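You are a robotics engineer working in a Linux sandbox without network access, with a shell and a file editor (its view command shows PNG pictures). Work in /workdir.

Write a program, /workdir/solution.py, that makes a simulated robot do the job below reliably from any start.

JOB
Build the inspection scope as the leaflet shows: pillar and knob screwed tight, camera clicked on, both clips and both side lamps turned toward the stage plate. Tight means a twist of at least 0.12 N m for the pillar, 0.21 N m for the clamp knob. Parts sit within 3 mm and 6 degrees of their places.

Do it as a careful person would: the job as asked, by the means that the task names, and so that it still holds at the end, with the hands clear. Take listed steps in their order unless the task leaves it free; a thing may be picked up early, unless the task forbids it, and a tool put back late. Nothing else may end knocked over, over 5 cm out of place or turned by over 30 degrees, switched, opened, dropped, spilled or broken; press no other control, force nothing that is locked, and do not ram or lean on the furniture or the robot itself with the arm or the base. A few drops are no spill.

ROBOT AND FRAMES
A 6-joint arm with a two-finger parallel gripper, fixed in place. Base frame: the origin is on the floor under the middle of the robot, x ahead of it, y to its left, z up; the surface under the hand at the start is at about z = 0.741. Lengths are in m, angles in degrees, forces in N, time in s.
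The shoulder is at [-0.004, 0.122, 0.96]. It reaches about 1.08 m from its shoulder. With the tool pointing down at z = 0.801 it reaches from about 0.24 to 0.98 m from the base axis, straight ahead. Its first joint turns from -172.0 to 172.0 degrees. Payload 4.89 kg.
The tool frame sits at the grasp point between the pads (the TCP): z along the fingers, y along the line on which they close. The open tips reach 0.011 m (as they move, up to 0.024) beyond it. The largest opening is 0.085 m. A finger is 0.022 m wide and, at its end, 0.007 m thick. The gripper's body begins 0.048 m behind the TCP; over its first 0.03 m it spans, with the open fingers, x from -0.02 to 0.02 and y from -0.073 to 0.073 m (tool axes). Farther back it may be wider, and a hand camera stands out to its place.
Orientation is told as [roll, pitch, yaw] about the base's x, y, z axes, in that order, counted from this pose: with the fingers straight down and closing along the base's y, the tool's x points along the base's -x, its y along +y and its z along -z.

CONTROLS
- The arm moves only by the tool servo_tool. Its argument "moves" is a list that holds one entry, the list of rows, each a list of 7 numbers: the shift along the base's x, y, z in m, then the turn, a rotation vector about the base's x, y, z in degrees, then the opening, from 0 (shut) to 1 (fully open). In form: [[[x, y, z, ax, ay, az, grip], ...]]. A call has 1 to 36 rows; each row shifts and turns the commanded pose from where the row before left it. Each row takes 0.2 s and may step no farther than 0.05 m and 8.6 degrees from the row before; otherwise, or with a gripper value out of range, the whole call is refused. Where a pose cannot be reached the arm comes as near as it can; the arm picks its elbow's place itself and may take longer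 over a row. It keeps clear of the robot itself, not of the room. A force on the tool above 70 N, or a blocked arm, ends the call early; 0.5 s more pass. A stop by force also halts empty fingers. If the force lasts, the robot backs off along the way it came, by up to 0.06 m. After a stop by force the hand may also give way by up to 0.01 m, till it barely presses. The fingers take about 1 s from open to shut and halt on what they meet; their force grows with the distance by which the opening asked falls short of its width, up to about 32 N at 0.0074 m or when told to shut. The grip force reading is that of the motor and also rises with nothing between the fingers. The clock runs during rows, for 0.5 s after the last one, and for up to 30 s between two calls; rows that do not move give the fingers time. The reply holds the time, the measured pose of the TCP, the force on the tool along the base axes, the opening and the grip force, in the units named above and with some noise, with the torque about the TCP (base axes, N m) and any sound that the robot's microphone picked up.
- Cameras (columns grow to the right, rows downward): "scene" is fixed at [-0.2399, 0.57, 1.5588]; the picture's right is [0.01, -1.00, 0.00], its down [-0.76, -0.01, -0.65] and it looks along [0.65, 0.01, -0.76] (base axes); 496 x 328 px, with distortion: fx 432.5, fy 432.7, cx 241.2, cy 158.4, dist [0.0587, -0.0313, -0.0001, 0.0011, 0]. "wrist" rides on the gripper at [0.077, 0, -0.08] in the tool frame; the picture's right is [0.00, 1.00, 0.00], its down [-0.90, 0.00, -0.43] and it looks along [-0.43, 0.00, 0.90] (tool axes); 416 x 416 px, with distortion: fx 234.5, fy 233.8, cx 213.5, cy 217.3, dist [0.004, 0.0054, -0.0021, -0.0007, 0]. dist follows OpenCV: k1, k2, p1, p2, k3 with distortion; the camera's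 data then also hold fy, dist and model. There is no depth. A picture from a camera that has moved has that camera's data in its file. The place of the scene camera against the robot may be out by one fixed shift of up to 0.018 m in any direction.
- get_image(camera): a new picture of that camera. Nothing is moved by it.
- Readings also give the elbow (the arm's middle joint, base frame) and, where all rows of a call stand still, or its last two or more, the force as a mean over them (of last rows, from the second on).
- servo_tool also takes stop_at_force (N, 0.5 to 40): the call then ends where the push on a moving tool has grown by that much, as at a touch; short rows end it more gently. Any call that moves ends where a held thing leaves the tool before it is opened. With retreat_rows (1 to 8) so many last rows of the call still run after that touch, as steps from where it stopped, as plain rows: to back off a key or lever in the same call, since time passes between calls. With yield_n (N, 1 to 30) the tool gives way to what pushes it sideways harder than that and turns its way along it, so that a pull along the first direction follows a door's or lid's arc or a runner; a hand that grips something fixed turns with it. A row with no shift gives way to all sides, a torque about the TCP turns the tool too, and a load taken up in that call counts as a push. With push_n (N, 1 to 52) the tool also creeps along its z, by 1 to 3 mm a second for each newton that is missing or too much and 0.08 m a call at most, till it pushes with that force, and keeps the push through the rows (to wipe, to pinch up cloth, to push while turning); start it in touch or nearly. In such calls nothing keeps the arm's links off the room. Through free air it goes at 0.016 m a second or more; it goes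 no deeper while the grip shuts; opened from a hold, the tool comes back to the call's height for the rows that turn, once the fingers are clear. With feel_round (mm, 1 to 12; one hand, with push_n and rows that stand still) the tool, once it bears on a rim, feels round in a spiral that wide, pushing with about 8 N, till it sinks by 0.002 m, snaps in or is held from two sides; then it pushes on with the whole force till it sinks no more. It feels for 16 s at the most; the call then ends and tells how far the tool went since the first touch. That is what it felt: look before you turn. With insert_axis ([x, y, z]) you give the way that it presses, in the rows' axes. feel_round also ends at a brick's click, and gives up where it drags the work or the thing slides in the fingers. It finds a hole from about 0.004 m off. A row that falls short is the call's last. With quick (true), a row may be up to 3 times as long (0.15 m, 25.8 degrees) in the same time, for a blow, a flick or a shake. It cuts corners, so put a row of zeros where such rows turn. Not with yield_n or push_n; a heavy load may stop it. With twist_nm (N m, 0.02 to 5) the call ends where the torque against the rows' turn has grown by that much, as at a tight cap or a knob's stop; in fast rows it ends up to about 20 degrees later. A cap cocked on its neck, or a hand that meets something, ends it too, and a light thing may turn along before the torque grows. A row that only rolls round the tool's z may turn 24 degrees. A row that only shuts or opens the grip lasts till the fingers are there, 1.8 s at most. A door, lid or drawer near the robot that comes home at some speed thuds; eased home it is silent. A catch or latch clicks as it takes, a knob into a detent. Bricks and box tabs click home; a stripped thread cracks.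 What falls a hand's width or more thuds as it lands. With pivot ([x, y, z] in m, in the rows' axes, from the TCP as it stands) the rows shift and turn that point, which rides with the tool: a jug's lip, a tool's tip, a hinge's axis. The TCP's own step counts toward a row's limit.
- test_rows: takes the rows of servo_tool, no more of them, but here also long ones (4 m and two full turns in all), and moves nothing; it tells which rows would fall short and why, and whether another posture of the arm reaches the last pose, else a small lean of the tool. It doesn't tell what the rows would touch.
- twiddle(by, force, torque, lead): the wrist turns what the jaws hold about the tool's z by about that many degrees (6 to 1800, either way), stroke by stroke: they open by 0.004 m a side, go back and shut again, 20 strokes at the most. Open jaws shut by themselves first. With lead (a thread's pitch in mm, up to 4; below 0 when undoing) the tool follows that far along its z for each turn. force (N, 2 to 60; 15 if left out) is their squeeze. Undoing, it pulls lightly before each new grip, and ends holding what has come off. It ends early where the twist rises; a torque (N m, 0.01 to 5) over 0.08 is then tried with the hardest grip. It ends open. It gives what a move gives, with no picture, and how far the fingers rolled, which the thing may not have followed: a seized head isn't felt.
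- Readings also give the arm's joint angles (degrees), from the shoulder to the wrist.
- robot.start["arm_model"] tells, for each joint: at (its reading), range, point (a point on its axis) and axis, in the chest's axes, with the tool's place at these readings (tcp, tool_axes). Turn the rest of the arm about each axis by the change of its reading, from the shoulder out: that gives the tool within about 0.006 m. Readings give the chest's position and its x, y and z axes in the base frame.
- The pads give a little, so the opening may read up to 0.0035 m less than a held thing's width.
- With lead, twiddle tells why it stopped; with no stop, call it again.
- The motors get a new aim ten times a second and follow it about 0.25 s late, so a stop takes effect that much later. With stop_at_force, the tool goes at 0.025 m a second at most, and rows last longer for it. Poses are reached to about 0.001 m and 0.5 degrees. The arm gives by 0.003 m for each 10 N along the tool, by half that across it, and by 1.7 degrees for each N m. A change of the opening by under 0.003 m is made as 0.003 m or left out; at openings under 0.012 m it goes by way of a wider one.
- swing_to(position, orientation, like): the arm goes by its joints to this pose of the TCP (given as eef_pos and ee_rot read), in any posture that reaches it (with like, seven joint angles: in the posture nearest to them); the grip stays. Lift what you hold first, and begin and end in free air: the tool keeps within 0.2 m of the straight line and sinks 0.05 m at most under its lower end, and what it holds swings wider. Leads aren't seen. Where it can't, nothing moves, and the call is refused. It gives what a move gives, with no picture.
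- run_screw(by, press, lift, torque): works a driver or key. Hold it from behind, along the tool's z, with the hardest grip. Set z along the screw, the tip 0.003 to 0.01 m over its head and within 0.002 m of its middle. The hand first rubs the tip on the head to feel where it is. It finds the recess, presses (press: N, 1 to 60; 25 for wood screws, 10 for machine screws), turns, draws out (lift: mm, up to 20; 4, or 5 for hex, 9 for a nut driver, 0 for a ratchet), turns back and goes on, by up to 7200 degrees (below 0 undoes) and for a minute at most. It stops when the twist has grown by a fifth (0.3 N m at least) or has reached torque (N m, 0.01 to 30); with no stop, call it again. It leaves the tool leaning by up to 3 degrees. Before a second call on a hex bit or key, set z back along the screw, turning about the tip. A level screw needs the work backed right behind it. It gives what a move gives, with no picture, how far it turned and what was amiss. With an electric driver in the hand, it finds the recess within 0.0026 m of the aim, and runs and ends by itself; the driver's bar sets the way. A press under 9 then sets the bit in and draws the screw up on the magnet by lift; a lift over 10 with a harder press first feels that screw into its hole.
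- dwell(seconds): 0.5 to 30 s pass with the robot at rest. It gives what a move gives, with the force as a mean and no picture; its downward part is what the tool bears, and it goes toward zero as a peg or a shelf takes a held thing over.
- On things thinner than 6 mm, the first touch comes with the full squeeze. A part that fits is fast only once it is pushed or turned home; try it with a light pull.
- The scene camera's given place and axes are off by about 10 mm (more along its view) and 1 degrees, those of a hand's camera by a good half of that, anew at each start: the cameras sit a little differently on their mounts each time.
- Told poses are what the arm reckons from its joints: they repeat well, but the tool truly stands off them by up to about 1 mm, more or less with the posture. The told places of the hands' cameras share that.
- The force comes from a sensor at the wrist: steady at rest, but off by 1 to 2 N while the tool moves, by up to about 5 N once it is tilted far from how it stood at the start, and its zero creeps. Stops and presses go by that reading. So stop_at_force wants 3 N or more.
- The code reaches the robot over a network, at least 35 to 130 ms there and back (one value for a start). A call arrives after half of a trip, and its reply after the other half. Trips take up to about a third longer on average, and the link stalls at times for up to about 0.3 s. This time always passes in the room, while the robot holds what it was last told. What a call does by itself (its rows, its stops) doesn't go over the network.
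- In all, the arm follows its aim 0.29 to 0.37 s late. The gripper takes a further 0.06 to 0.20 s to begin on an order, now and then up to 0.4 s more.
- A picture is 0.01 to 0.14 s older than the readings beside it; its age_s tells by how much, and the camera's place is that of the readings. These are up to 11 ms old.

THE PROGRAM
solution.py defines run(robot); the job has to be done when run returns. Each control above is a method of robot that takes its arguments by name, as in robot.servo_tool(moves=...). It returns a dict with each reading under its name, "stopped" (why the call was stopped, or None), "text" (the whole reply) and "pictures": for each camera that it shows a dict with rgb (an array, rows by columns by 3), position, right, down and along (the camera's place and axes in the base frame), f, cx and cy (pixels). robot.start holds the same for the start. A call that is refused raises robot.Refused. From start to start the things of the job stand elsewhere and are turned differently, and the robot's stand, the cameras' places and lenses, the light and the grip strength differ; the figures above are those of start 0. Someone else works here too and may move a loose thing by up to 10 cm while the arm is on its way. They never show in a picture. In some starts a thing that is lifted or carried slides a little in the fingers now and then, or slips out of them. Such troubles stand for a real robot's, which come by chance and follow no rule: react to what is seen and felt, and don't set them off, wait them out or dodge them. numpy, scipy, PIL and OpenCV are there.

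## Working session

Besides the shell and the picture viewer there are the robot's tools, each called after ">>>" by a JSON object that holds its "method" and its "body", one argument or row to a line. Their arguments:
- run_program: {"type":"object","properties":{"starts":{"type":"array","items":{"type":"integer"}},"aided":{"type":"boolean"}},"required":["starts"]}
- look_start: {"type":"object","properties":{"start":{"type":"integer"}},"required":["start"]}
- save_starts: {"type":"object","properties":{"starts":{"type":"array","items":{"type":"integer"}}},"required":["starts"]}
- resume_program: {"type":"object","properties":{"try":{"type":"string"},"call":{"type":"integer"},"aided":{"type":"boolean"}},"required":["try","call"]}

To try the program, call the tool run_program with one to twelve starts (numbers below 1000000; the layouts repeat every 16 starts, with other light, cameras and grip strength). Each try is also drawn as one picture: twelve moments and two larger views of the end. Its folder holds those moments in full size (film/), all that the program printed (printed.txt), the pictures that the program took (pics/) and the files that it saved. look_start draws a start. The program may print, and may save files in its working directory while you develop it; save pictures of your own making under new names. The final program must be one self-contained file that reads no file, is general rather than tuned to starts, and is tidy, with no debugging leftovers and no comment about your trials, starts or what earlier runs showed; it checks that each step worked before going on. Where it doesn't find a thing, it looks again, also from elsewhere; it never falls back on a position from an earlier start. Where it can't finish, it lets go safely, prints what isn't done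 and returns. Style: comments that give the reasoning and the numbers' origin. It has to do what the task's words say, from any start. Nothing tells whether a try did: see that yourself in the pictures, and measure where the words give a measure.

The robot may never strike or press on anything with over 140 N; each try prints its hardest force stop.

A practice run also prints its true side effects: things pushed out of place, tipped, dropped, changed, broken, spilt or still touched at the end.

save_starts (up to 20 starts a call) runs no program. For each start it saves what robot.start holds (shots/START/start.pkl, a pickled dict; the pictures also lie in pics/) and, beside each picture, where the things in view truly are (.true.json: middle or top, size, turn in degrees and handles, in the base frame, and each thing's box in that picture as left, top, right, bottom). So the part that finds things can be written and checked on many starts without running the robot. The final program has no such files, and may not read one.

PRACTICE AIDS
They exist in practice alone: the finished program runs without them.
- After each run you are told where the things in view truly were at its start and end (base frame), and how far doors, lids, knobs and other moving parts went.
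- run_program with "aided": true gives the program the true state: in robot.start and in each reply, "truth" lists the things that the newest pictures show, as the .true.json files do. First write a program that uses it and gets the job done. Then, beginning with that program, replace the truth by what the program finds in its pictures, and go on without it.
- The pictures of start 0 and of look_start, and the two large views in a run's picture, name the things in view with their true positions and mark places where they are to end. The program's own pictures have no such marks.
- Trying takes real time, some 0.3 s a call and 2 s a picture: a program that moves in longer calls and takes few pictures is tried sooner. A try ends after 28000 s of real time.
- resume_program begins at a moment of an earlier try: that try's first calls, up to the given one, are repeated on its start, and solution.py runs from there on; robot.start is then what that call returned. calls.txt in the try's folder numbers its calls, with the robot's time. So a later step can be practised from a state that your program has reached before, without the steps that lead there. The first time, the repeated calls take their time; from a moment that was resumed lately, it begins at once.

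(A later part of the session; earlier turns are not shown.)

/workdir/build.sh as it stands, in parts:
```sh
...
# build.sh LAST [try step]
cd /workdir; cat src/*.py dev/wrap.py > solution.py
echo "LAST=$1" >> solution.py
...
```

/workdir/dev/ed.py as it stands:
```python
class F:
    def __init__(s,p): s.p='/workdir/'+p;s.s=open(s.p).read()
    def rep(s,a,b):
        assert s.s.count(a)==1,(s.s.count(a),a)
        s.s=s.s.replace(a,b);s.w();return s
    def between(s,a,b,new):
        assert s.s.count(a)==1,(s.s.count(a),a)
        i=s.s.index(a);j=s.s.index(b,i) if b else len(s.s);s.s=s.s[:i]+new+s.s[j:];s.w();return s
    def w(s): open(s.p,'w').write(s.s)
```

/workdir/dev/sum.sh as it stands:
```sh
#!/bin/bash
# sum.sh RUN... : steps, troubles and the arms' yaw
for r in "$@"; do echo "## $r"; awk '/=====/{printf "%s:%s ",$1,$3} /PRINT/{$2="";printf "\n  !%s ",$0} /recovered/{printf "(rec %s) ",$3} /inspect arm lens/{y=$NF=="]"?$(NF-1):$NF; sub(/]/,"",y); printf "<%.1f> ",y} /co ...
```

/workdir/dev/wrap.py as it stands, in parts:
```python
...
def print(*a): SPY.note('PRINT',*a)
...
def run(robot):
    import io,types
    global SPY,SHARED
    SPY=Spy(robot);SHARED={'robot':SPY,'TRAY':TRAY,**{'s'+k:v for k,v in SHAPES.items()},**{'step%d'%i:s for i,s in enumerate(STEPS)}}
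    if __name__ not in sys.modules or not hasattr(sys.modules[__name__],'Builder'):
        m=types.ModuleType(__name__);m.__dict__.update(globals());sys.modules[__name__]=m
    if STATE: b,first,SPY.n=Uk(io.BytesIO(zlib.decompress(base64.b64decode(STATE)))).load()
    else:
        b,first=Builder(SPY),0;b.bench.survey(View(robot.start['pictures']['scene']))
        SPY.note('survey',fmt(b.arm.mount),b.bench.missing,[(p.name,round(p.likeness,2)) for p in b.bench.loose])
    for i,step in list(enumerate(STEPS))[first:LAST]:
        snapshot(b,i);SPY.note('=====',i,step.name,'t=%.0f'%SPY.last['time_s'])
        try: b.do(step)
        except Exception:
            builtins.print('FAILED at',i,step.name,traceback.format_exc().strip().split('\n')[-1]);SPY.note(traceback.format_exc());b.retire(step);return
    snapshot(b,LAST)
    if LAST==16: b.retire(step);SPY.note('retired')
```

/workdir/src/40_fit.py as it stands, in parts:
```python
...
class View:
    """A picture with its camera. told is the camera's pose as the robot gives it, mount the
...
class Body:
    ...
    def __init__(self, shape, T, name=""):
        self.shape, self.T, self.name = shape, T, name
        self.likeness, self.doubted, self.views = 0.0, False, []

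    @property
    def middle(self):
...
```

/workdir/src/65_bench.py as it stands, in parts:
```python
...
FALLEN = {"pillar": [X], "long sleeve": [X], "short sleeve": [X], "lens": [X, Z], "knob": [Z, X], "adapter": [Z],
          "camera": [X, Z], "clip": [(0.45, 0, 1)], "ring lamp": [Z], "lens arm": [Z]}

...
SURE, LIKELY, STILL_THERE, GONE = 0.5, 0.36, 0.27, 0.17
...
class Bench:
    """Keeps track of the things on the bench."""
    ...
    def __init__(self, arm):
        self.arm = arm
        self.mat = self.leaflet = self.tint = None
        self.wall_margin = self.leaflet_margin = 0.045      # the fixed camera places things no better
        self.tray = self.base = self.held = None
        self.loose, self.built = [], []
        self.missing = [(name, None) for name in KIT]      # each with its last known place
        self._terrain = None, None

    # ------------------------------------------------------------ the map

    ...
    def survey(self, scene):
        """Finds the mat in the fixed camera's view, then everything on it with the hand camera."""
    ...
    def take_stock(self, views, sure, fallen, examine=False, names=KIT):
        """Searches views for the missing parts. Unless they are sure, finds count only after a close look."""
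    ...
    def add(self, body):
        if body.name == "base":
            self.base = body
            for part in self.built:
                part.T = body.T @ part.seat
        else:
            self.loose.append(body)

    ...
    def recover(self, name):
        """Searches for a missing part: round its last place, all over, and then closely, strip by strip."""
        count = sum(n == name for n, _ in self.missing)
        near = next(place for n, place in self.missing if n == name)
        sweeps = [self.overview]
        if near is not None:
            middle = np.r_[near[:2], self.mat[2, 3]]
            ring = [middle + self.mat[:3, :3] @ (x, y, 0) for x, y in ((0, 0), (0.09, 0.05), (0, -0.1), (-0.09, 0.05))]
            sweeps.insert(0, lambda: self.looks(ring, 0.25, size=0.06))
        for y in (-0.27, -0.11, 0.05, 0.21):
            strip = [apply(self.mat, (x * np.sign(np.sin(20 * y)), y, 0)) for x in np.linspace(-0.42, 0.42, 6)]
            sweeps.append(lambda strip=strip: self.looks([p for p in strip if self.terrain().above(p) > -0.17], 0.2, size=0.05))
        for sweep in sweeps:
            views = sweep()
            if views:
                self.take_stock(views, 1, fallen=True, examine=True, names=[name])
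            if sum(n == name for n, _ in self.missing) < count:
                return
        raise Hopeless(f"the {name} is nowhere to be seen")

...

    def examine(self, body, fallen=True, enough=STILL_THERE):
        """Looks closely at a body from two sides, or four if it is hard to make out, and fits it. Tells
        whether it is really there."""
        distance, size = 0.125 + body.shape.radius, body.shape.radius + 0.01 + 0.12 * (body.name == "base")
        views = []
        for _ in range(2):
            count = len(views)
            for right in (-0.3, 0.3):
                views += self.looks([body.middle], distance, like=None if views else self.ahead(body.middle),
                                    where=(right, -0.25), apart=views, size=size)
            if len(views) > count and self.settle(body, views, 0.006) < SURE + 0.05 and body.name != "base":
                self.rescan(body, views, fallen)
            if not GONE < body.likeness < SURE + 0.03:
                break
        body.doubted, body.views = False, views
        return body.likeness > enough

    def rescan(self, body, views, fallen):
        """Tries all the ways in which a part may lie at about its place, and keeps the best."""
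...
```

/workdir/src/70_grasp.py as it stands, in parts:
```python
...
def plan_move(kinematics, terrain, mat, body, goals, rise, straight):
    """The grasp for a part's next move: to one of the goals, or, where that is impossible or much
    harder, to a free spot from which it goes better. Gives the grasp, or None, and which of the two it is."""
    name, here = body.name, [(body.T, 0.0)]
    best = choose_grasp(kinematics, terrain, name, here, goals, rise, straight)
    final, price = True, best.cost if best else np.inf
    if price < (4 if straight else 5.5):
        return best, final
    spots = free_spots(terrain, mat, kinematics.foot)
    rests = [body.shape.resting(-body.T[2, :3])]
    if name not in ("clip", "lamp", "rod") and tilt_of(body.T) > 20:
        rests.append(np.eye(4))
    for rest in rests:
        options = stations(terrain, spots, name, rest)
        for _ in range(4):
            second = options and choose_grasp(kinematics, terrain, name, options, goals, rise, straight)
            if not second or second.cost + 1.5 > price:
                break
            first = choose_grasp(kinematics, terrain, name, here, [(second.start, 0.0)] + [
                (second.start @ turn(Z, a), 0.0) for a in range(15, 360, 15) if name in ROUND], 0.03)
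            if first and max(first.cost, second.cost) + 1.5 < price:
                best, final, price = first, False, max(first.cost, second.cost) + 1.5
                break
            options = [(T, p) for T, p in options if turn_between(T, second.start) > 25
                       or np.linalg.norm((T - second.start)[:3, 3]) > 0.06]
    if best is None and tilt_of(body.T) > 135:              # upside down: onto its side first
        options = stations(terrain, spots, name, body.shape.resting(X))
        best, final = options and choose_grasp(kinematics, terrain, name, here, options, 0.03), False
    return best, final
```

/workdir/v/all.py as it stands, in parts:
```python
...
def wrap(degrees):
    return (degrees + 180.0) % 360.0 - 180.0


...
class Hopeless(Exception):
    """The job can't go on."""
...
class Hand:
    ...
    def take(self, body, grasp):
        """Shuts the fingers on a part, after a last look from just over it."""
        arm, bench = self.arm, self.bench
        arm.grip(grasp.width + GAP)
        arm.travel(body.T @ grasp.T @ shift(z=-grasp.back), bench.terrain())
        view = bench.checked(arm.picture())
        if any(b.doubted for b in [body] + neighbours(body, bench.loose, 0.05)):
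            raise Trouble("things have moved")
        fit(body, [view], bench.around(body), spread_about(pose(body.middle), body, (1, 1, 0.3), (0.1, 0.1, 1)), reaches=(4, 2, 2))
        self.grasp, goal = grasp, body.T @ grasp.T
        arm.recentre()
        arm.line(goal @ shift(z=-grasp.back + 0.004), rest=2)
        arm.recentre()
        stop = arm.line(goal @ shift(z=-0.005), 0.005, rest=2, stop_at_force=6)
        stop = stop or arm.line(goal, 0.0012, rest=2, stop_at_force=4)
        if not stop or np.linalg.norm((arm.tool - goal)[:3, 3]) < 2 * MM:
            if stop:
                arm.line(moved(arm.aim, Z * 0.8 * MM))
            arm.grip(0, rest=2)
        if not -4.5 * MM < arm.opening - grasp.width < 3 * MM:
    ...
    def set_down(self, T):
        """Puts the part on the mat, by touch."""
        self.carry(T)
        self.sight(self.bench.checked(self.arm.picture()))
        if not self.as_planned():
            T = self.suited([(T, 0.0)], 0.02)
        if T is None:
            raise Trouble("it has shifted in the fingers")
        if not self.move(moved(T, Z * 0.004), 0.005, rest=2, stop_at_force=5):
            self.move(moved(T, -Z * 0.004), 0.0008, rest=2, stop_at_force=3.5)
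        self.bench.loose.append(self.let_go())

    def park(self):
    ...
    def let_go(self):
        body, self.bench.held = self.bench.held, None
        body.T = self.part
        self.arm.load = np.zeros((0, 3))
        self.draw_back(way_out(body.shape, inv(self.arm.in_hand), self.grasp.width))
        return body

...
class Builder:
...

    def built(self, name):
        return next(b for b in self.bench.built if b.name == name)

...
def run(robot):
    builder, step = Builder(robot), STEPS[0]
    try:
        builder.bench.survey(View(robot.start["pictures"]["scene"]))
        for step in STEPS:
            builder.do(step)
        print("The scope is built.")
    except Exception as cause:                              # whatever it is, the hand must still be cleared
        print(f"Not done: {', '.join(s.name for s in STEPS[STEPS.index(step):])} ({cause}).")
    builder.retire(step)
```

View /workdir/v/a.png

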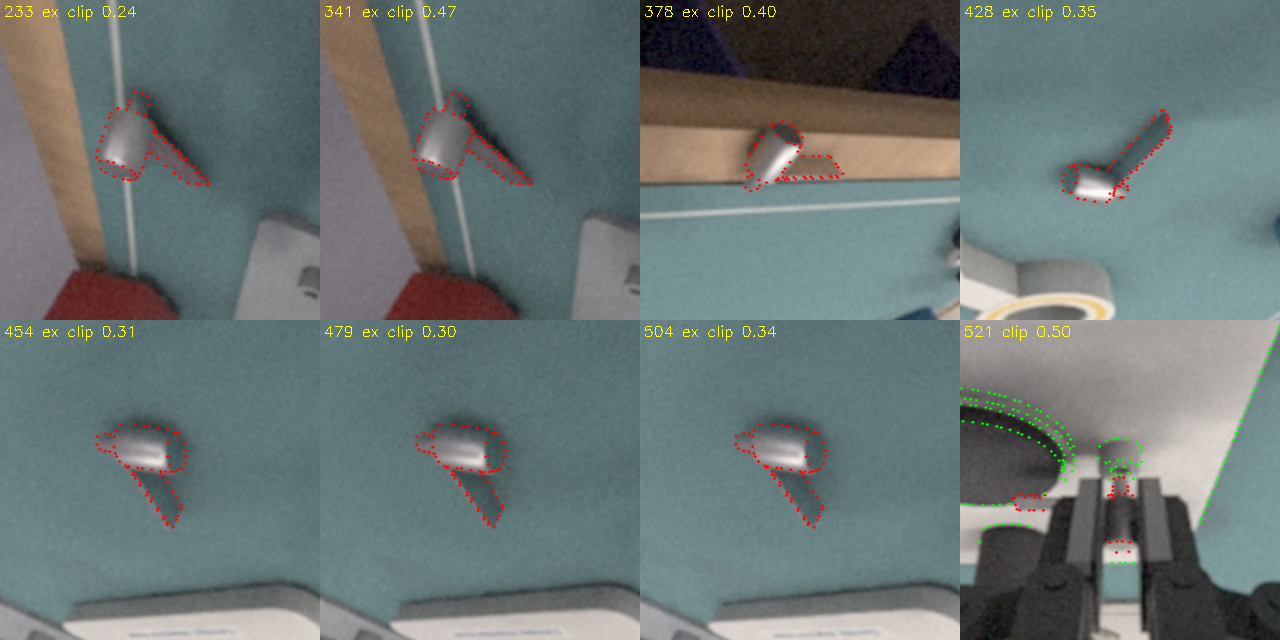

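```bash
cd /workdir && cat src/50_arm.py src/55_terrain.py src/60_motion.py; grep survey runs/023_start30/log.txt | cut -c1-500
```

```text
# ---------------------------------------------------------------- the hand and the arm

FULL = 0.0853                        # the opening that the fingers read when wide open
DOWN = pose(R=np.diag([-1.0, 1.0, -1.0]))      # the tool at roll = pitch = yaw = 0
LENS = shift(0.077, 0, -0.080) @ turn(Y, -25.54) @ turn(Z, 90)      # the hand camera, in the tool's frame


def tip_reach(opening):
    """How far the tips stand beyond the TCP: each finger swings on a link of 57.5 mm, which
    gives the stated 11 mm when open and 24 mm when shut."""
    return 0.011 - 0.044 + np.sqrt(0.0575 ** 2 - (0.037 - (FULL - opening) / 2) ** 2)


class Box:
    def __init__(self, T, half):
        self.T, self.half = T, np.asarray(half, float)
        self.corners = apply(T, self.half * (np.indices((2, 2, 2)).reshape(3, -1).T * 2 - 1))

    def distance(self, points):
        """Distance to the box, below zero inside it."""
        q = np.abs((points - self.T[:3, 3]) @ self.T[:3, :3]) - self.half
        return np.linalg.norm(np.maximum(q, 0), axis=-1) + np.minimum(q.max(-1), 0)

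    def wire(self, pitch):
        """Points along the box's edges."""
        c = self.corners
        return np.concatenate([np.linspace(c[i], c[i + k], 2 + int(np.linalg.norm(c[i] - c[i + k]) / pitch))
                               for k in (1, 2, 4) for i in range(8) if not i & k])

    def shell(self, pitch):
        """Points on the box's faces."""
        axes = [np.linspace(-h, h, 2 + int(2 * h / pitch)) for h in self.half]
        grid = np.stack(np.meshgrid(*axes), -1).reshape(-1, 3)
        return apply(self.T, grid[(np.abs(grid) > self.half - 1e-9).any(1)])


def link(a, b, width, thickness):
    """A box from a to b, which are (y, z) in the tool's frame, in mm; its width lies along x."""
    a, b = np.array([0.0, *a]), np.array([0.0, *b])
    along = unit(b - a)
    return Box(pose((a + b) / 2 * MM, np.c_[X, np.cross(along, X), along]),
               np.array([width, thickness, np.linalg.norm(b - a)]) / 2 * MM)


@functools.lru_cache(maxsize=None)
def hand_boxes(tenths):
    """The hand's +y half at an opening in tenths of a mm, as measured in pictures of it: pad,
    finger back, knuckle, outer link, inner link, palm; then the camera and its strut."""
    h, tip = tenths / 20, tip_reach(tenths * 1e-4) / MM
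    elbow = (54 + 0.26 * h, -62 - 0.62 * h)
    return [link((h + 3.3, tip - 37.5), (h + 3.3, tip), 22, 6.6),
            link((h + 8, tip - 42), (h + 8, tip - 4), 16, 9),
            link((h + 14.5, tip - 54), (h + 14.5, tip - 37.5), 29, 25),
            link((h + 21, tip - 42), elbow, 29, 19),
            link((13.2, -80), (h + 7.6, tip - 41), 39, 13),
            link((0, -110), (0, -62), 38, 76),
            Box(LENS @ shift(z=-0.013), (0.017, 0.017, 0.016)),
            Box(shift(0.052, 0, -0.115) @ turn(Y, -28), (0.025, 0.008, 0.007))]


@functools.lru_cache(maxsize=None)
def hand_points(millimetres):
    """Points on the fingers, and on the rest of the hand, at an opening."""
    boxes = hand_boxes(10 * millimetres)
    fingers = np.concatenate([p for b in boxes[:2] for p in (b.wire(3 * MM), b.shell(7 * MM))])
    rest = np.concatenate([b.shell(8 * MM) for b in boxes[2:6]])
    camera = np.concatenate([b.shell(8 * MM) for b in boxes[6:]])
    return np.r_[fingers, fingers * (1, -1, 1)], np.r_[rest, rest * (1, -1, 1), camera]


def blind_spots(view, tool, opening):
    """The pixels that the fingers and their links cover."""
    mask = np.zeros(view.rgb.shape[:2], np.uint8)
    for box in hand_boxes(round(opening * 1e4))[:6]:
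        for side in (1, -1):
            c = apply(inv(view.T) @ tool, box.wire(0.01) * (1, side, 1))
            uv = view.pixels(c[c[:, 2] > 0.02])
            cv2.fillConvexPoly(mask, cv2.convexHull(np.round(uv).astype(np.int32)), 1)
    return cv2.dilate(mask, np.ones((5, 5), np.uint8)) > 0


class Kinematics:
    """The arm's inverse kinematics, in the posture that it starts in (elbow up, wrist down).
    The lengths are taken from the start's arm_model."""

    def __init__(self, start):
        m = start["arm_model"]
        p, axis = np.array(m["point"]), np.array(m["axis"])
        self.foot = np.array(start["chest position"]) + p[0]
        left = axis[1]

        def across(v):
            return np.linalg.norm(v - left * (v @ left))

        self.upper, self.fore = across(p[3] - p[1]), across(p[4] - p[3])
        self.side = (p[5] - p[0]) @ left
        self.knuckle = abs((p[6] - p[5]) @ axis[5])
        self.hand = (np.array(m["tcp"]) - p[5]) @ np.array(m["tool_axes"][2])

    def solve(self, T):
        """For tool poses (n, 4, 4): the elbow's bend, the second wrist joint and the roll joint in
        degrees (the bend is 0 out of reach), and points along the links with their radii."""
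        tool = T[:, :3, 2]
        wrist = T[:, :3, 3] - self.hand * tool
        w = wrist - self.foot
        q1 = np.arctan2(w[:, 1], w[:, 0]) - np.arcsin(self.side / np.maximum(np.hypot(w[:, 0], w[:, 1]), 0.14))
        out = np.c_[np.cos(q1), np.sin(q1), 0 * q1]
        left = np.cross(Z, out)
        ahead = unit(np.cross(tool, left))
        second = wrist - self.knuckle * ahead
        u, z = ((second - self.foot) * out).sum(1), second[:, 2] - self.foot[2]
        bend = np.arccos(np.clip((u * u + z * z - self.upper ** 2 - self.fore ** 2)
                                 / (2 * self.upper * self.fore), -1, 1))
        q2 = np.arctan2(u, z) - np.arctan2(self.fore * np.sin(bend), self.upper + self.fore * np.cos(bend))
        elbow = self.foot + self.upper * (np.sin(q2)[:, None] * out + np.cos(q2)[:, None] * Z)
        first = second - self.side * left
        roll = np.arctan2((T[:, :3, 1] * ahead).sum(1), -(T[:, :3, 0] * ahead).sum(1))
        swing = np.arccos(np.clip((tool * left).sum(1), -1, 1))
        # Housings as strings of balls; their lengths and radii are those seen in the pictures.
        links = ((elbow - 0.02 * left, elbow + 0.16 * left, 0.062, 4), (elbow, first, 0.044, 11),
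                 (first - 0.012 * left, second, 0.046, 6), (second - 0.025 * ahead, wrist, 0.046, 5),
                 (wrist - 0.025 * tool, wrist + (self.hand - 0.138) * tool, 0.043, 7))
        balls = np.concatenate([np.linspace(a, b, n, axis=1) for a, b, _, n in links], 1)
        radii = np.concatenate([np.full(n, r) for _, _, r, n in links])
        return np.degrees(bend), np.degrees(swing), np.degrees(roll), balls, radii

    def coordinates(self, T):
        """A pose as azimuth, radius, height, lean (two numbers) and spin. Going straight in these
        goes round the robot, and the spin is counted so that the roll joint never has to wrap."""
        x, y, _ = T[:3, 3] - self.foot
        azimuth = np.arctan2(y, x)
        local = turn(Z, -np.degrees(azimuth)) @ T
        upright = aligned(local, -Z)
        lean = Rotation.from_matrix(local[:3, :3] @ upright[:3, :3].T).as_rotvec()
        roll = self.solve(T[None])[2][0]
        spin = wrap(yaw_of(upright @ DOWN) + roll) - roll
        return np.array([azimuth, np.hypot(x, y), T[2, 3], lean[0], lean[1], np.radians(spin)])

    def poses(self, c):
        about = Rotation.from_rotvec
        R = about(c[:, :1] * Z) * about(np.c_[c[:, 3:5], 0 * c[:, 0]]) * about(c[:, 5:] * Z)
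        p = np.c_[self.foot[:2] + c[:, 1:2] * np.c_[np.cos(c[:, 0]), np.sin(c[:, 0])], c[:, 2]]
        return poses_of(p, R.as_matrix() @ DOWN[:3, :3])

    def strain(self, T, terrain):
        """0 for easy poses, more near the arm's limits, and infinite where it can't go or where a
        link would touch the room, the hand camera or the fingers."""
        bend, swing, roll, balls, radii = self.solve(T)
        gap = terrain.link_gap(balls)
        hand = spread_out(T, np.array([LENS[:3, 3], (0, 0.05, -0.06), (0, -0.05, -0.06), (0, 0, 0)]))
        own = (np.linalg.norm(hand[:, :, None] - balls[:, None, :20], axis=3) - radii[:20]).min((1, 2))
        sideways = np.abs(swing - 90)
        possible = (bend > 14) & (bend < 150) & (sideways < 66) & (np.abs(roll) < 170) & (gap > 0) & (own > 0.045)
        near = (np.maximum(35 - bend, 0) / 15 + np.maximum(sideways - 45, 0) / 15
                + np.maximum(np.abs(roll) - 155, 0) / 15 + np.maximum(0.02 - gap, 0) / 0.02)
        return np.where(possible, near, np.inf)


# ---------------------------------------------------------------- what is in the way

class Terrain:
    """The height of all that stands on the bench, on a millimetre grid in the mat's frame, and the
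    same with everything grown by margins. What is clear of it stays clear when lifted straight up.
    unknown: the height of things not yet found, which may be anywhere on the bench."""
    LOW, SIZE = np.array([-0.62, -0.46]), (900, 1200)
    MARGINS = (1, 3, 7, 15, 25)

    def __init__(self, mat, bodies, unknown=-1.0):
        self.back = inv(mat)
        tri = np.concatenate([apply(self.back @ b.T, b.shape.triangles) for b in bodies])
        tri = tri[np.cross(tri[:, 1] - tri[:, 0], tri[:, 2] - tri[:, 0])[:, 2] > 1e-10]
        tops = tri[:, :, 2].max(1)
        cells = np.round((tri[:, :, :2] - self.LOW) / MM * 16).astype(np.int32)
        height = np.full(self.SIZE, -MAT_THICKNESS, np.float32)
        for i in np.argsort(tops):
            cv2.fillConvexPoly(height, cells[i], float(tops[i]), shift=4)
        self.known = height.copy()
        height[60:860] = np.maximum(height[60:860], unknown)
        self.maps = {0: height}
        for margin in range(1, self.MARGINS[-1] + 1):       # crosses and squares by turns grow it roundly
            height = cv2.dilate(height, cv2.getStructuringElement((cv2.MORPH_RECT, cv2.MORPH_CROSS)[margin % 2], (3, 3)))
            if margin in self.MARGINS:
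                self.maps[margin] = height
        # The lowest place for the middle of a link: a ball of 46 mm, and 10 mm to spare.
        r2 = 0.053 ** 2 - ((np.indices((23, 23)) - 11) ** 2).sum(0) * (5 * MM) ** 2
        self.for_links = ndimage.grey_dilation(self.maps[3][::5, ::5], footprint=r2 > 0,
                                               structure=np.sqrt(np.maximum(r2, 0)), mode="nearest")

    def _above(self, points, heights, pitch):
        p = apply(self.back, points)
        column = np.clip((p[..., 0] - self.LOW[0]) / pitch + 0.5, 0, heights.shape[1] - 1).astype(int)
        row = np.clip((p[..., 1] - self.LOW[1]) / pitch + 0.5, 0, heights.shape[0] - 1).astype(int)
        return p[..., 2] - heights[row, column]

    def above(self, points, margin=0):
        """How high points are over what lies within margin mm of them."""
        return self._above(points, self.maps[margin], MM)

    def carrying(self, shape, T):
        """The pose T of a shape, raised or lowered onto the ground that lies under most of it."""
        points = apply(T, shape.skin[::3])
        return moved(T, Z * (np.median(points[:, 2] - self.above(points)) - apply(T, shape.corners)[:, 2].min()))

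    def link_gap(self, balls):
        return self._above(balls, self.for_links, 5 * MM).min(-1)

    def clears(self, T, points, margin, height):
        """For each pose, whether its points keep margin mm to the side and height mm over everything."""
        return self.above(spread_out(T, points), margin).min(1) > height * MM

    def in_sight(self, eye, target, near):
        """Whether nothing stands between the eye and the last stretch, near, before the target."""
        ray = target + unit(eye - target) * np.arange(near, np.linalg.norm(eye - target), 3 * MM)[:, None]
        return bool(self._above(ray, self.known, MM).min(initial=1) > 0)


# ---------------------------------------------------------------- moving and looking

class Trouble(Exception):
    """Something did not go as planned; the step at hand has to look again."""


class NoWay(Trouble):
    """The arm can't get there; it has not moved."""


class Hopeless(Exception):
    """The job can't go on."""


def told_pose(reading):
    return pose(reading["eef_pos"], Rotation.from_euler("xyz", reading["ee_rot"], degrees=True).as_matrix()) @ DOWN


def orientations():
    """Tool orientations to choose viewpoints from: all spins, leaning by up to 40 degrees."""
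    leans = [np.eye(4)] + [turn(turn(Z, a)[:3, 0], lean) for lean in (20, 40) for a in range(0, 360, 45)]
    return np.array([(lean @ turn(Z, spin) @ DOWN)[:3, :3] for lean in leans for spin in range(0, 360, 20)])


class Arm:
    ORIENTATIONS = orientations()

    def __init__(self, robot):
        self.robot, self.reading = robot, robot.start
        self.kinematics = Kinematics(robot.start)
        self.aim = self.tool                  # the commanded pose, from which rows go on
        self.asked = FULL                     # the commanded opening
        self.load = np.zeros((0, 3))          # points of what is held, in the tool's frame
        self.in_hand = None                   # its pose in that frame
        self.mount = np.eye(4)                # how the hand camera sits, against its told place
        self.offsets = []                     # told camera places against those that follow from the tool's
        self.chance = np.random.default_rng(0)

    @property
    def tool(self):
        return told_pose(self.reading)

    @property
    def opening(self):
        return self.reading["gripper_width"]

    def picture(self):
        """A view from the hand camera. Its told places stand off the tool's by a small fixed shift."""
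        picture = dict(self.robot.get_image(camera="wrist")["pictures"]["wrist"])
        self.offsets.append(picture["position"] - (self.tool @ LENS)[:3, 3])
        picture["position"] = picture["position"] - np.median(self.offsets, axis=0)
        view = View(picture, self.mount)
        view.tool, view.opening = view.told @ inv(LENS), self.opening
        view.blind = blind_spots(view, view.tool, view.opening)
        return view

    def took(self, reading):
        """Notes the reply of a control that leaves the tool at a place of its own finding."""
        self.reading = reading
        self.aim = self.tool
        return reading

    def follow(self, poses, rest=0, **options):
        """Sends the tool through poses, one a row, and then rests for some rows. Gives the reason
        for an early stop, or None."""
        poses = list(poses)
        poses += (poses[-1:] or [self.aim]) * rest
        grip = float(np.clip(self.asked / FULL, 0, 1))
        size = -(-len(poses) // -(-len(poses) // 36))       # even shares, 36 rows at the most
        for first in range(0, len(poses), size):
            rows, before = [], self.aim
            for T in poses[first:first + size]:
                spin = Rotation.from_matrix(T[:3, :3] @ self.aim[:3, :3].T).as_rotvec(degrees=True)
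                rows.append([*map(float, T[:3, 3] - self.aim[:3, 3]), *map(float, spin), grip])
                self.aim = T
            try:
                self.reading = self.robot.servo_tool(moves=[rows], **options)
            except self.robot.Refused as refusal:
                self.aim = before
                raise Trouble(str(refusal)) from None
            if self.reading["stopped"]:
                self.aim = self.tool
                return self.reading["stopped"]
        return None

    def line(self, goal, step=0.015, rest=0, **options):
        """Goes straight to a pose, step metres a row."""
        start, way = self.aim, goal[:3, 3] - self.aim[:3, 3]
        spin = Rotation.from_matrix(goal[:3, :3] @ start[:3, :3].T).as_rotvec()
        rows = max(1, int(np.ceil(max(np.linalg.norm(way) / step, np.linalg.norm(spin) / min(0.14, step / 0.15)))))
        t = np.arange(1, rows + 1)[:, None] / rows
        return self.follow(poses_of(start[:3, 3] + t * way, Rotation.from_rotvec(t * spin).as_matrix() @ start[:3, :3]),
                           rest, **options)

    def recentre(self):
        """The joints stick and slip by some 0.5 mm, and a stop leaves the aim uncertain. Counting half
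        of the gap between tool and aim as lasting removes a steady error without chasing the chance one."""
        self.aim = twisted(self.aim, step_between(self.aim, self.tool) / 2)

    def feel(self):
        """The force on the tool and the torque about the TCP, after rows that stood still."""
        return np.r_[self.reading.get("mean force", self.reading["wrist_force"]), self.reading["wrist_torque"]]

    def heard(self, sound):
        return any(line.startswith("heard") and sound in line for line in self.reading["text"].splitlines())

    def grip(self, opening, rest=1):
        self.asked = min(opening, FULL)
        return self.follow([], 1 + rest)

    def _legs(self, a, b):
        """Lists of corners for ways from a to b, the plainest first: straight; up, over and down,
        drawn in toward the robot where the reach asks for it; then ways by chance."""
        yield [a, b]
        for draw_in in (0, 0.04, 0.1, 0.2):
            for rise in (0, 0.02, 0.05, 0.09, 0.14, 0.2, 0.28):
                a2, b2 = a.copy(), b.copy()
                for c in (a2, b2):
                    c[1:3] = min(c[1], max(a[1], b[1]) - draw_in), max(a[2], b[2]) + rise
                yield [a, a2, b2, b]
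        for _ in range(500):
            up = np.array([0, 0, 1.0, 0, 0, 0])
            a2, b2 = (c + up * self.chance.uniform(0, 0.2) for c in (a, b))
            vias = [c + (d - c) * self.chance.uniform(0, 0.6, 6) + self.chance.normal(0, (0.1, 0.06, 0.03, 0.2, 0.2, 0.2))
                    for c, d in ((a2, b2), (b2, a2))]
            for c in vias:
                c[2] = max(c[2], self.chance.uniform(0.9, 1.15))
            yield [a, a2, *vias, b2, b]

    def _rows(self, corners, step, degrees):
        """Poses along the legs, easing in and out so that the lagging arm does not cut the corners."""
        rows = []
        for a, b in zip(corners, corners[1:]):
            probe = self.kinematics.poses(np.linspace(a, b, 11))
            size = 10 * max(np.linalg.norm(np.diff(probe[:, :3, 3], axis=0), axis=1).max() / step,
                            turn_between(probe[1:], probe[:-1]).max() / degrees)
            if size > 1e-3:
                t = np.linspace(0, 1, 3 + int(1.5 * size))[1:, None]
                rows.append(a + (b - a) * (t - 0.5 * np.sin(2 * np.pi * t) / (2 * np.pi)))
        return self.kinematics.poses(np.concatenate(rows or [corners[-1][None]]))

    def _passable(self, corners, terrain, points):
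        T = self._rows(corners, 0.018, 6)
        ends = self.kinematics.poses(np.array([corners[0], corners[-1]]))
        away = np.min([np.linalg.norm(T[:, :2, 3] - e[:2, 3], axis=1) + 0.15 * np.radians(turn_between(T, e))
                       for e in ends], axis=0)
        possible = np.isfinite(self.kinematics.strain(T, terrain))
        leaving = np.linalg.norm(T[:, :3, 3] - ends[0, :3, 3], axis=1) + away < 0.02      # it may start at a limit
        if not (possible | leaving).all() or np.abs(np.diff(self.kinematics.solve(T)[2])).max(initial=0) > 30:
            return False
        leaving |= (away < MM) & (T[:, 2, 3] >= ends[0, 2, 3]) & (np.linalg.norm(T[:, :2, 3] - ends[0, :2, 3], axis=1) < MM)
        # Going straight up is always free. The margin grows with the sideways travel from either end.
        level = np.searchsorted(terrain.MARGINS, 0.3 * away / MM)
        return all(terrain.clears(T[(level == k) & ~leaving], points, margin, margin).all()
                   for k, margin in enumerate((0,) + terrain.MARGINS))

    def is_free(self, terrain):
        points = np.concatenate(hand_points(round(self.opening / MM)))
        return np.isfinite(self.kinematics.strain(self.aim[None], terrain))[0] and terrain.clears(self.aim[None], points, 15, 15)[0]

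    def route(self, goal, terrain):
        """Rows that take the hand and its load to a pose, clear of everything; None if none are found."""
        fingers, rest = hand_points(round(self.opening / MM))
        points = np.r_[fingers[::3], rest[::2], self.load]
        for corners in self._legs(self.kinematics.coordinates(self.aim), self.kinematics.coordinates(goal)):
            if self._passable(corners, terrain, points):
                return self._rows(corners, 0.046, 8.2)
        return None

    def travel(self, goal, terrain, exact=True):
        rows = self.route(goal, terrain)
        if rows is None:
            raise NoWay("no free way for the arm")
        stop = self.follow(rows, rest=2)
        if stop:
            raise Trouble(stop)
        if np.linalg.norm(self.tool[:3, 3] - goal[:3, 3]) > 5 * MM or turn_between(self.tool, goal) > 3:
            self.aim = self.tool
            if exact:
                raise Trouble("the arm fell short")

    def look(self, target, distance, terrain, like=None, where=(0.0, -0.2), apart=(), size=0.03):
        """Takes a view of a target from about a distance, the tool oriented about like a given pose.
        where: the target's place in the picture (tangents right and down); apart: views to
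        differ from; size: the target's radius, within which nothing counts as hiding it."""
        like = self.aim if like is None else like
        R = np.r_[like[None, :3, :3], self.ORIENTATIONS]
        options = [(ray, further, cost + 4 * (further - 1)) for further in (1, 1.25, 1.6, 2.1)
                   for ray, cost in ((where, 0), ((0.45, -0.3), 0.7), ((-0.45, -0.3), 0.7), ((0, -0.6), 0.7), ((0, 0.1), 0.7))]
        sights = np.concatenate([R @ LENS[:3, :3] @ unit([*ray, 1]) for ray, _, _ in options])
        further, cost = (np.repeat([o[k] for o in options], len(R)) for k in (1, 2))
        R = np.tile(R, (len(options), 1, 1))
        eyes = target - sights * (distance * further)[:, None]
        T = poses_of(eyes - R @ LENS[:3, 3], R)
        cost = cost + turn_between(T, like) / 25 + self.kinematics.strain(T, terrain)
        cost += np.maximum(0.5 + sights[:, 2], 0) * 20                    # no flatter than 30 degrees
        for view in apart:
            cost += np.maximum(40 - np.degrees(np.arccos(np.clip(sights @ unit(target - view.eye), -1, 1))), 0) / 5
        points = np.concatenate([*hand_points(round(self.opening / MM)), self.load])[::2]
        tries = 0
        for i in np.argsort(cost)[:np.isfinite(cost).sum()]:
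            if terrain.in_sight(eyes[i], target, size) and terrain.clears(T[i:i + 1], points, 15, 20)[0]:
                if self.route(T[i], terrain) is not None:
                    self.travel(T[i], terrain, exact=False)
                    return self.picture()
                tries += 1
                if tries > 3:
                    break
        raise NoWay("no place to look from")
64 survey [  1.29   2.04 -10.77   0.43   0.31   0.43] [] [('pillar', 0.36), ('rod', 0.4), ('washer', 0.47), ('camera', 0.58), ('lens arm', 0.66), ('ring lamp', 0.58), ('lens', 0.53), ('long sleeve', 0.65), ('plate', 0.66), ('short sleeve', 0.59), ('lamp', 0.55), ('lamp', 0.59), ('clip', 0.52), ('knob', 0.51), ('adapter', 0.52), ('clip', 0.52)]
```

```bash
cd /workdir && cat > /tmp/e.py <<'E'
exec(open('dev/ed.py').read())
f=F('src/65_bench.py')
f.rep('''"camera": [X, Z], "clip": [(0.45, 0, 1)], "ring lamp": [Z], "lens arm": [Z]}''','''"camera": [X, Z], "clip": [(0.45, 0, 1)]}''')
f.rep('''        self._terrain = None, None

    # ---''','''        self.handled = set()                                # only what was in the hand is likely to have fallen
        self._terrain = None, None

    # ---''')
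f.rep('''        for sweep in sweeps:
            views = sweep()
            if views:
                self.take_stock(views, 1, fallen=True, examine=True, names=[name])
''','''        for k, sweep in enumerate(sweeps):
            views = sweep()
            if views:
                self.take_stock(views, 1, name in self.handled or k > 1, examine=True, names=[name])
''')
f.rep('''def examine(self, body, fallen=True, enough=STILL_THERE):''','''def examine(self, body, fallen=False, enough=STILL_THERE):''')
f.rep('''self.rescan(body, views, fallen)
            if not GONE''','''self.rescan(body, views, fallen or body.name in self.handled)
            if not GONE''')
f=F('src/80_hand.py')
f.rep('''        self.grasp, goal = grasp, body.T @ grasp.T
''','''        self.grasp, goal = grasp, body.T @ grasp.T
        bench.handled.add(body.name)
''')
f.rep('''        self.bench.loose.append(self.let_go())
''','''        self.bench.held.stops += 1
        self.bench.loose.append(self.let_go())
''')
f=F('src/40_fit.py')
f.rep('''        self.likeness, self.doubted, self.views = 0.0, False, []
''','''        self.likeness, self.doubted, self.views = 0.0, False, []
        self.stops = 0                  # how often it was put down on its way
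''')
f=F('src/70_grasp.py')
f.rep('''    if price < (4 if straight else 5.5):''','''    if price < (4 if straight else 5.5) + 4 * body.stops:''')
f=F('src/85_job.py')
f.rep('''    def built(self, name):''','''    def survey(self):
        for _ in range(3):
            self.bench = self.hand.bench = Bench(self.arm)
            try:
                return self.bench.survey(View(self.robot.start["pictures"]["scene"]))
            except Trouble as trouble:
                print(f"Looking over the bench: {trouble}")
        raise Hopeless("the bench could not be looked over")

    def built(self, name):''')
f.rep('''builder.bench.survey(View(robot.start["pictures"]["scene"]))
        for''','''builder.survey()
        for''')
f=F('dev/wrap.py')
f.rep('''b.bench.survey(View(robot.start['pictures']['scene']))''','''b.survey()''')
E
python /tmp/e.py && cat src/*.py > v/all.py && python dev/undef.py v/all.py | grep -v "unused local"; ./build.sh 16
```

```text
undefined SPY strokes
unused globals ['run']
unused attrs set() {'__init__'}
```

>>> {"method": "run_program", "body": {
  "starts": [33,21,22,25,26,16]
}}

```text
start 33: the program ran to its end; ended at 1494 s after 761 calls; force stops 0; side effects: vm clip1 is still touched; picture: runs/024_start33/film.png
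truly, at the start (base frame, m): scope base middle [0.45, 0.518, 0.76], turned -46.0 degrees; stage plate middle [0.267, 0.558, 0.746], turned 123.0 degrees; stage clip middle [0.703, 0.24, 0.747], turned -22.0 degrees; side lamp middle [0.785, 0.351, 0.753], turned -64.0 degrees; stage clip middle [0.219, 0.589, 0.747], turned -126.0 degrees; side lamp middle [0.558, 0.134, 0.753], turned 122.0 degrees; guide rod middle [0.675, 0.38, 0.813], turned -45.0 degrees; long sleeve middle [0.757, 0.266, 0.771], turned -121.0 degrees; short sleeve middle [0.639, 0.146, 0.756], turned 100.0 degrees; ring lamp middle [0.38, 0.671, 0.751], turned -57.0 degrees; lens arm middle [0.173, 0.683, 0.753], turned 178.0 degrees; top washer middle [0.571, 0.187, 0.757], turned -45.0 degrees; zoom lens middle [0.149, 0.536, 0.789], turned 25.0 degrees; camera adapter middle [0.438, 0.296, 0.767], turned -23.0 degrees; pillar middle [0.72, 0.335, 0.821], turned -45.0 degrees; clamp knob middle [0.779, 0.44, 0.755], turned -56.0 degrees
truly, at the end (base frame, m): scope base middle [0.45, 0.519, 0.76], turned -45.0 degrees; stage plate middle [0.434, 0.503, 0.76], turned 24.0 degrees; side lamp middle [0.785, 0.351, 0.753], turned -64.0 degrees; stage clip middle [0.482, 0.47, 0.79], turned 0.0 degrees; guide rod middle [0.513, 0.581, 0.822], turned -17.0 degrees; long sleeve middle [0.492, 0.56, 0.786], turned -3.0 degrees; ring lamp middle [0.38, 0.671, 0.751], turned -57.0 degrees; lens arm middle [0.173, 0.683, 0.753], turned 178.0 degrees; zoom lens middle [0.149, 0.536, 0.789], turned 25.0 degrees; camera adapter middle [0.438, 0.296, 0.767], turned -23.0 degrees; pillar middle [0.491, 0.559, 0.83], turned -133.0 degrees; clamp knob middle [0.779, 0.44, 0.755], turned -56.0 degrees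; video camera middle [0.612, 0.43, 0.77], turned -116.0 degrees; parts board middle [0.586, 0.326, 0.755], turned -45.0 degrees; leaflet middle [0.636, 0.766, 0.875], turned -35.0 degrees
FAILED at 4 clip <run_path>.Hopeless: the clip could not be fitted

start 21: the program ran to its end; ended at 1923 s after 816 calls; force stops 0; side effects: none; picture: runs/024_start21/film.png
truly, at the start (base frame, m): scope base middle [0.365, 0.653, 0.76], turned -45.0 degrees; stage plate middle [0.212, 0.56, 0.746], turned 91.0 degrees; stage clip middle [0.479, 0.272, 0.75], turned -173.0 degrees; side lamp middle [0.529, 0.444, 0.754], turned 53.0 degrees; stage clip middle [0.609, 0.34, 0.755], turned -29.0 degrees; side lamp middle [0.392, 0.367, 0.749], turned 29.0 degrees; guide rod middle [0.66, 0.478, 0.813], turned -49.0 degrees; long sleeve middle [0.293, 0.81, 0.772], turned 50.0 degrees; short sleeve middle [0.59, 0.661, 0.757], turned 160.0 degrees; ring lamp middle [0.18, 0.771, 0.751], turned 47.0 degrees; lens arm middle [0.355, 0.931, 0.753], turned 127.0 degrees; top washer middle [0.544, 0.292, 0.757], turned -49.0 degrees; zoom lens middle [0.125, 0.646, 0.789], turned -149.0 degrees; camera adapter middle [0.601, 0.5, 0.767], turned -103.0 degrees; pillar middle [0.702, 0.43, 0.821], turned -49.0 degrees; clamp knob middle [0.755, 0.543, 0.755], turned -150.0 degrees
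truly, at the end (base frame, m): scope base middle [0.373, 0.661, 0.76], turned -45.0 degrees; stage plate middle [0.357, 0.646, 0.76], turned -58.0 degrees; stage clip middle [0.381, 0.622, 0.767], turned 134.0 degrees; side lamp middle [0.344, 0.713, 0.792], turned -80.0 degrees; stage clip middle [0.333, 0.671, 0.767], turned -45.0 degrees; guide rod middle [0.436, 0.723, 0.822], turned 98.0 degrees; long sleeve middle [0.414, 0.702, 0.786], turned -26.0 degrees; short sleeve middle [0.414, 0.702, 0.849], turned 171.0 degrees; ring lamp middle [0.386, 0.675, 0.825], turned -46.0 degrees; lens arm middle [0.39, 0.679, 0.875], turned -47.0 degrees; top washer middle [0.415, 0.702, 0.889], turned -92.0 degrees; zoom lens middle [0.356, 0.648, 0.884], turned -93.0 degrees; camera adapter middle [0.356, 0.648, 0.933], turned -111.0 degrees; clamp knob middle [0.414, 0.702, 0.905], turned -152.0 degrees; video camera middle [0.356, 0.648, 0.972], turned -46.0 degrees

start 22: the program ran to its end; ended at 1724 s after 742 calls; force stops 0; side effects: none; picture: runs/024_start22/film.png
truly, at the start (base frame, m): scope base middle [0.534, 0.539, 0.76], turned -43.0 degrees; stage plate middle [0.251, 0.673, 0.746], turned -171.0 degrees; stage clip middle [0.7, 0.588, 0.75], turned -125.0 degrees; side lamp middle [0.693, 0.419, 0.754], turned 70.0 degrees; stage clip middle [0.831, 0.261, 0.748], turned 29.0 degrees; side lamp middle [0.507, 0.306, 0.749], turned -163.0 degrees; guide rod middle [0.781, 0.416, 0.813], turned -45.0 degrees; long sleeve middle [0.758, 0.375, 0.777], turned 159.0 degrees; short sleeve middle [0.76, 0.196, 0.756], turned -59.0 degrees; ring lamp middle [0.479, 0.711, 0.751], turned -45.0 degrees; lens arm middle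 [0.394, 0.859, 0.753], turned 17.0 degrees; top washer middle [0.677, 0.222, 0.757], turned -45.0 degrees; zoom lens middle [0.37, 0.477, 0.789], turned -28.0 degrees; camera adapter middle [0.464, 0.397, 0.762], turned 112.0 degrees; pillar middle [0.826, 0.371, 0.821], turned -45.0 degrees; clamp knob middle [0.684, 0.133, 0.755], turned 111.0 degrees
truly, at the end (base frame, m): scope base middle [0.534, 0.539, 0.76], turned -42.0 degrees; stage plate middle [0.519, 0.523, 0.76], turned 35.0 degrees; stage clip middle [0.545, 0.499, 0.767], turned 138.0 degrees; side lamp middle [0.503, 0.589, 0.792], turned -77.0 degrees; stage clip middle [0.493, 0.546, 0.767], turned -42.0 degrees; side lamp middle [0.586, 0.514, 0.792], turned 171.0 degrees; guide rod middle [0.593, 0.604, 0.822], turned -169.0 degrees; long sleeve middle [0.573, 0.582, 0.786], turned -127.0 degrees; short sleeve middle [0.573, 0.582, 0.849], turned 47.0 degrees; ring lamp middle [0.546, 0.554, 0.825], turned -43.0 degrees; lens arm middle [0.55, 0.557, 0.875], turned -43.0 degrees; top washer middle [0.573, 0.582, 0.889], turned -59.0 degrees; zoom lens middle [0.519, 0.524, 0.884], turned -153.0 degrees; camera adapter middle [0.519, 0.523, 0.933], turned 154.0 degrees; clamp knob middle [0.573, 0.582, 0.905], turned 128.0 degrees; video camera middle [0.519, 0.523, 0.972], turned -43.0 degrees

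start 25: the program ran to its end; ended at 1761 s after 738 calls; force stops 0; side effects: none; picture: runs/024_start25/film.png
truly, at the start (base frame, m): scope base middle [0.509, 0.523, 0.76], turned -45.0 degrees; stage plate middle [0.207, 0.622, 0.746], turned 71.0 degrees; stage clip middle [0.362, 0.37, 0.75], turned -143.0 degrees; side lamp middle [0.272, 0.588, 0.749], turned 114.0 degrees; stage clip middle [0.527, 0.242, 0.75], turned -5.0 degrees; side lamp middle [0.432, 0.372, 0.749], turned 146.0 degrees; guide rod middle [0.761, 0.382, 0.813], turned -41.0 degrees; long sleeve middle [0.697, 0.433, 0.777], turned -81.0 degrees; short sleeve middle [0.836, 0.431, 0.757], turned 166.0 degrees; ring lamp middle [0.406, 0.669, 0.751], turned -19.0 degrees; lens arm middle [0.317, 0.832, 0.753], turned -84.0 degrees; top washer middle [0.671, 0.181, 0.757], turned -41.0 degrees; zoom lens middle [0.289, 0.475, 0.789], turned -80.0 degrees; camera adapter middle [0.522, 0.288, 0.767], turned -75.0 degrees; pillar middle [0.809, 0.34, 0.821], turned -41.0 degrees; clamp knob middle [0.714, 0.322, 0.76], turned -170.0 degrees
truly, at the end (base frame, m): scope base middle [0.509, 0.523, 0.76], turned -45.0 degrees; stage plate middle [0.493, 0.508, 0.76], turned 3.0 degrees; stage clip middle [0.518, 0.483, 0.767], turned 135.0 degrees; side lamp middle [0.56, 0.495, 0.792], turned 167.0 degrees; stage clip middle [0.469, 0.533, 0.767], turned -45.0 degrees; side lamp middle [0.48, 0.576, 0.793], turned -80.0 degrees; guide rod middle [0.571, 0.585, 0.822], turned -165.0 degrees; long sleeve middle [0.55, 0.564, 0.786], turned 15.0 degrees; short sleeve middle [0.55, 0.564, 0.849], turned -124.0 degrees; ring lamp middle [0.522, 0.538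, 0.825], turned -47.0 degrees; lens arm middle [0.526, 0.541, 0.875], turned -46.0 degrees; top washer middle [0.551, 0.565, 0.889], turned -150.0 degrees; zoom lens middle [0.493, 0.508, 0.884], turned -24.0 degrees; camera adapter middle [0.493, 0.509, 0.933], turned -129.0 degrees; clamp knob middle [0.55, 0.564, 0.905], turned 67.0 degrees; video camera middle [0.493, 0.509, 0.972], turned -45.0 degrees

start 26: the program ran to its end; ended at 357 s after 114 calls; force stops 0; side effects: none; picture: runs/024_start26/film.png
truly, at the start (base frame, m): scope base middle [0.488, 0.695, 0.76], turned -41.0 degrees; stage plate middle [0.292, 0.633, 0.746], turned 101.0 degrees; stage clip middle [0.472, 0.376, 0.749], turned -158.0 degrees; side lamp middle [0.68, 0.346, 0.749], turned 142.0 degrees; stage clip middle [0.444, 0.48, 0.752], turned 10.0 degrees; side lamp middle [0.691, 0.652, 0.752], turned 75.0 degrees; guide rod middle [0.71, 0.557, 0.813], turned -45.0 degrees; long sleeve middle [0.722, 0.439, 0.777], turned 108.0 degrees; short sleeve middle [0.649, 0.543, 0.762], turned 68.0 degrees; ring lamp middle [0.35, 0.791, 0.751], turned -50.0 degrees; lens arm middle [0.315, 0.92, 0.753], turned -26.0 degrees; top washer middle [0.607, 0.363, 0.757], turned -45.0 degrees; zoom lens middle [0.198, 0.769, 0.789], turned 103.0 degrees; camera adapter middle [0.374, 0.543, 0.762], turned -174.0 degrees; pillar middle [0.755, 0.512, 0.821], turned -45.0 degrees; clamp knob middle [0.602, 0.486, 0.76], turned 131.0 degrees
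truly, at the end (base frame, m): scope base middle [0.488, 0.695, 0.76], turned -41.0 degrees; stage plate middle [0.292, 0.633, 0.746], turned 101.0 degrees; stage clip middle [0.472, 0.376, 0.749], turned -158.0 degrees; side lamp middle [0.236, 0.695, 0.749], turned -83.0 degrees; stage clip middle [0.445, 0.48, 0.752], turned 10.0 degrees; side lamp middle [0.695, 0.657, 0.749], turned 64.0 degrees; guide rod middle [0.707, 0.56, 0.813], turned -33.0 degrees; long sleeve middle [0.72, 0.443, 0.777], turned 108.0 degrees; short sleeve middle [0.647, 0.545, 0.762], turned 68.0 degrees; ring lamp middle [0.35, 0.791, 0.751], turned -50.0 degrees; lens arm middle [0.315, 0.92, 0.753], turned -26.0 degrees; top washer middle [0.606, 0.365, 0.757], turned -44.0 degrees; zoom lens middle [0.198, 0.769, 0.789], turned 103.0 degrees; camera adapter middle [0.374, 0.543, 0.762], turned -174.0 degrees; pillar middle [0.527, 0.738, 0.83], turned -22.0 degrees; clamp knob middle [0.6, 0.488, 0.76], turned 132.0 degrees
FAILED at 1 rod <run_path>.Hopeless: there is no way to take the rod

start 16: the program ran to its end; ended at 2419 s after 1142 calls; force stops 0; side effects: none; picture: runs/024_start16/film.png
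truly, at the start (base frame, m): scope base middle [0.487, 0.727, 0.76], turned -45.0 degrees; stage plate middle [0.318, 0.658, 0.746], turned 103.0 degrees; stage clip middle [0.341, 0.613, 0.747], turned -172.0 degrees; side lamp middle [0.411, 0.426, 0.749], turned 148.0 degrees; stage clip middle [0.508, 0.482, 0.755], turned -67.0 degrees; side lamp middle [0.532, 0.607, 0.75], turned 100.0 degrees; guide rod middle [0.71, 0.557, 0.813], turned -45.0 degrees; long sleeve middle [0.695, 0.501, 0.777], turned -159.0 degrees; short sleeve middle [0.401, 0.601, 0.757], turned 150.0 degrees; ring lamp middle [0.359, 0.861, 0.751], turned 132.0 degrees; lens arm middle [0.2, 0.905, 0.753], turned -94.0 degrees; top washer middle [0.607, 0.363, 0.757], turned -45.0 degrees; zoom lens middle [0.205, 0.747, 0.789], turned -32.0 degrees; camera adapter middle [0.819, 0.596, 0.762], turned 77.0 degrees; pillar middle [0.755, 0.512, 0.821], turned -45.0 degrees; clamp knob middle [0.378, 0.497, 0.755], turned -176.0 degrees
truly, at the end (base frame, m): scope base middle [0.487, 0.727, 0.76], turned -45.0 degrees; stage plate middle [0.471, 0.711, 0.76], turned 179.0 degrees; stage clip middle [0.446, 0.736, 0.767], turned -45.0 degrees; side lamp middle [0.538, 0.7, 0.792], turned 167.0 degrees; stage clip middle [0.496, 0.687, 0.767], turned 135.0 degrees; side lamp middle [0.457, 0.78, 0.793], turned -82.0 degrees; guide rod middle [0.549, 0.79, 0.822], turned -34.0 degrees; long sleeve middle [0.528, 0.769, 0.786], turned -119.0 degrees; short sleeve middle [0.527, 0.768, 0.849], turned -93.0 degrees; ring lamp middle [0.5, 0.742, 0.825], turned -46.0 degrees; lens arm middle [0.505, 0.744, 0.875], turned -44.0 degrees; top washer middle [0.528, 0.769, 0.889], turned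 -46.0 degrees; zoom lens middle [0.472, 0.711, 0.884], turned -101.0 degrees; camera adapter middle [0.472, 0.71, 0.933], turned 109.0 degrees; clamp knob middle [0.528, 0.768, 0.905], turned 20.0 degrees; video camera middle [0.472, 0.71, 0.972], turned -45.0 degrees
```

```bash
cd /workdir && dev/sum.sh $(ls runs | tail -6)
```

```text
## 024_start16
(rec base) 64:0 193:1 228:2 257:3 291:4 323:5 398:6 
  !408  ring lamp: things have moved (rec ring) 460:7 497:8 531:9 563:10 <-10.8> <-6.8> <2.5> <-1.7> <2.0> <3.8> <0.1> 871:11 923:12 1029:13 <0.1> 1067:14 1099:15 END

## 024_start21
46:0 
  !95  pillar: it met something on the way down 120:1 156:2 187:3 221:4 252:5 287:6 321:7 353:8 388:9 
  !429  washer: stopped in row 4: the held thing left the tool; the commanded pose is now the measured one (washer unconfirmed 0.62) (rec washer) 476:10 <-2.7> <-1.2> <0.4> <-0.6> 570:11 617:12 703:13 <-0.7> 741:14 773:15 END

## 024_start22
(rec base) 65:0 102:1 139:2 170:3 204:4 235:5 270:6 304:7 336:8 370:9 402:10 <-3.1> <-1.7> <0.6> <-0.6> 496:11 528:12 630:13 <-0.9> 669:14 701:15 END

## 024_start25
38:0 87:1 124:2 153:3 189:4 220:5 251:6 285:7 317:8 351:9 387:10 <-3.8> <-2.6> <1.0> <-0.2> 481:11 519:12 626:13 <-0.5> 664:14 696:15 END

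## 024_start26
30:0 69:1 

## 024_start33
46:0 
  !201  pillar: it doesn't go in 
  !349  pillar: it doesn't go in 
  !491  pillar: it doesn't go in 536:1 572:2 601:3 636:4 
  !657  clip: stopped in row 8: the held thing left the tool; the commanded pose is now the measured one (clip unconfirmed 0.39) (rec clip) 
  !729  clip: it has shifted in the fingers 
  !731  clip: no free way for the arm 
  !733  clip: no free way for the arm 
  !735  clip: no free way for the arm 
  !737  clip: no free way for the arm 
  !739  clip: no free way for the arm 
  !741  clip: no free way for the arm 
```

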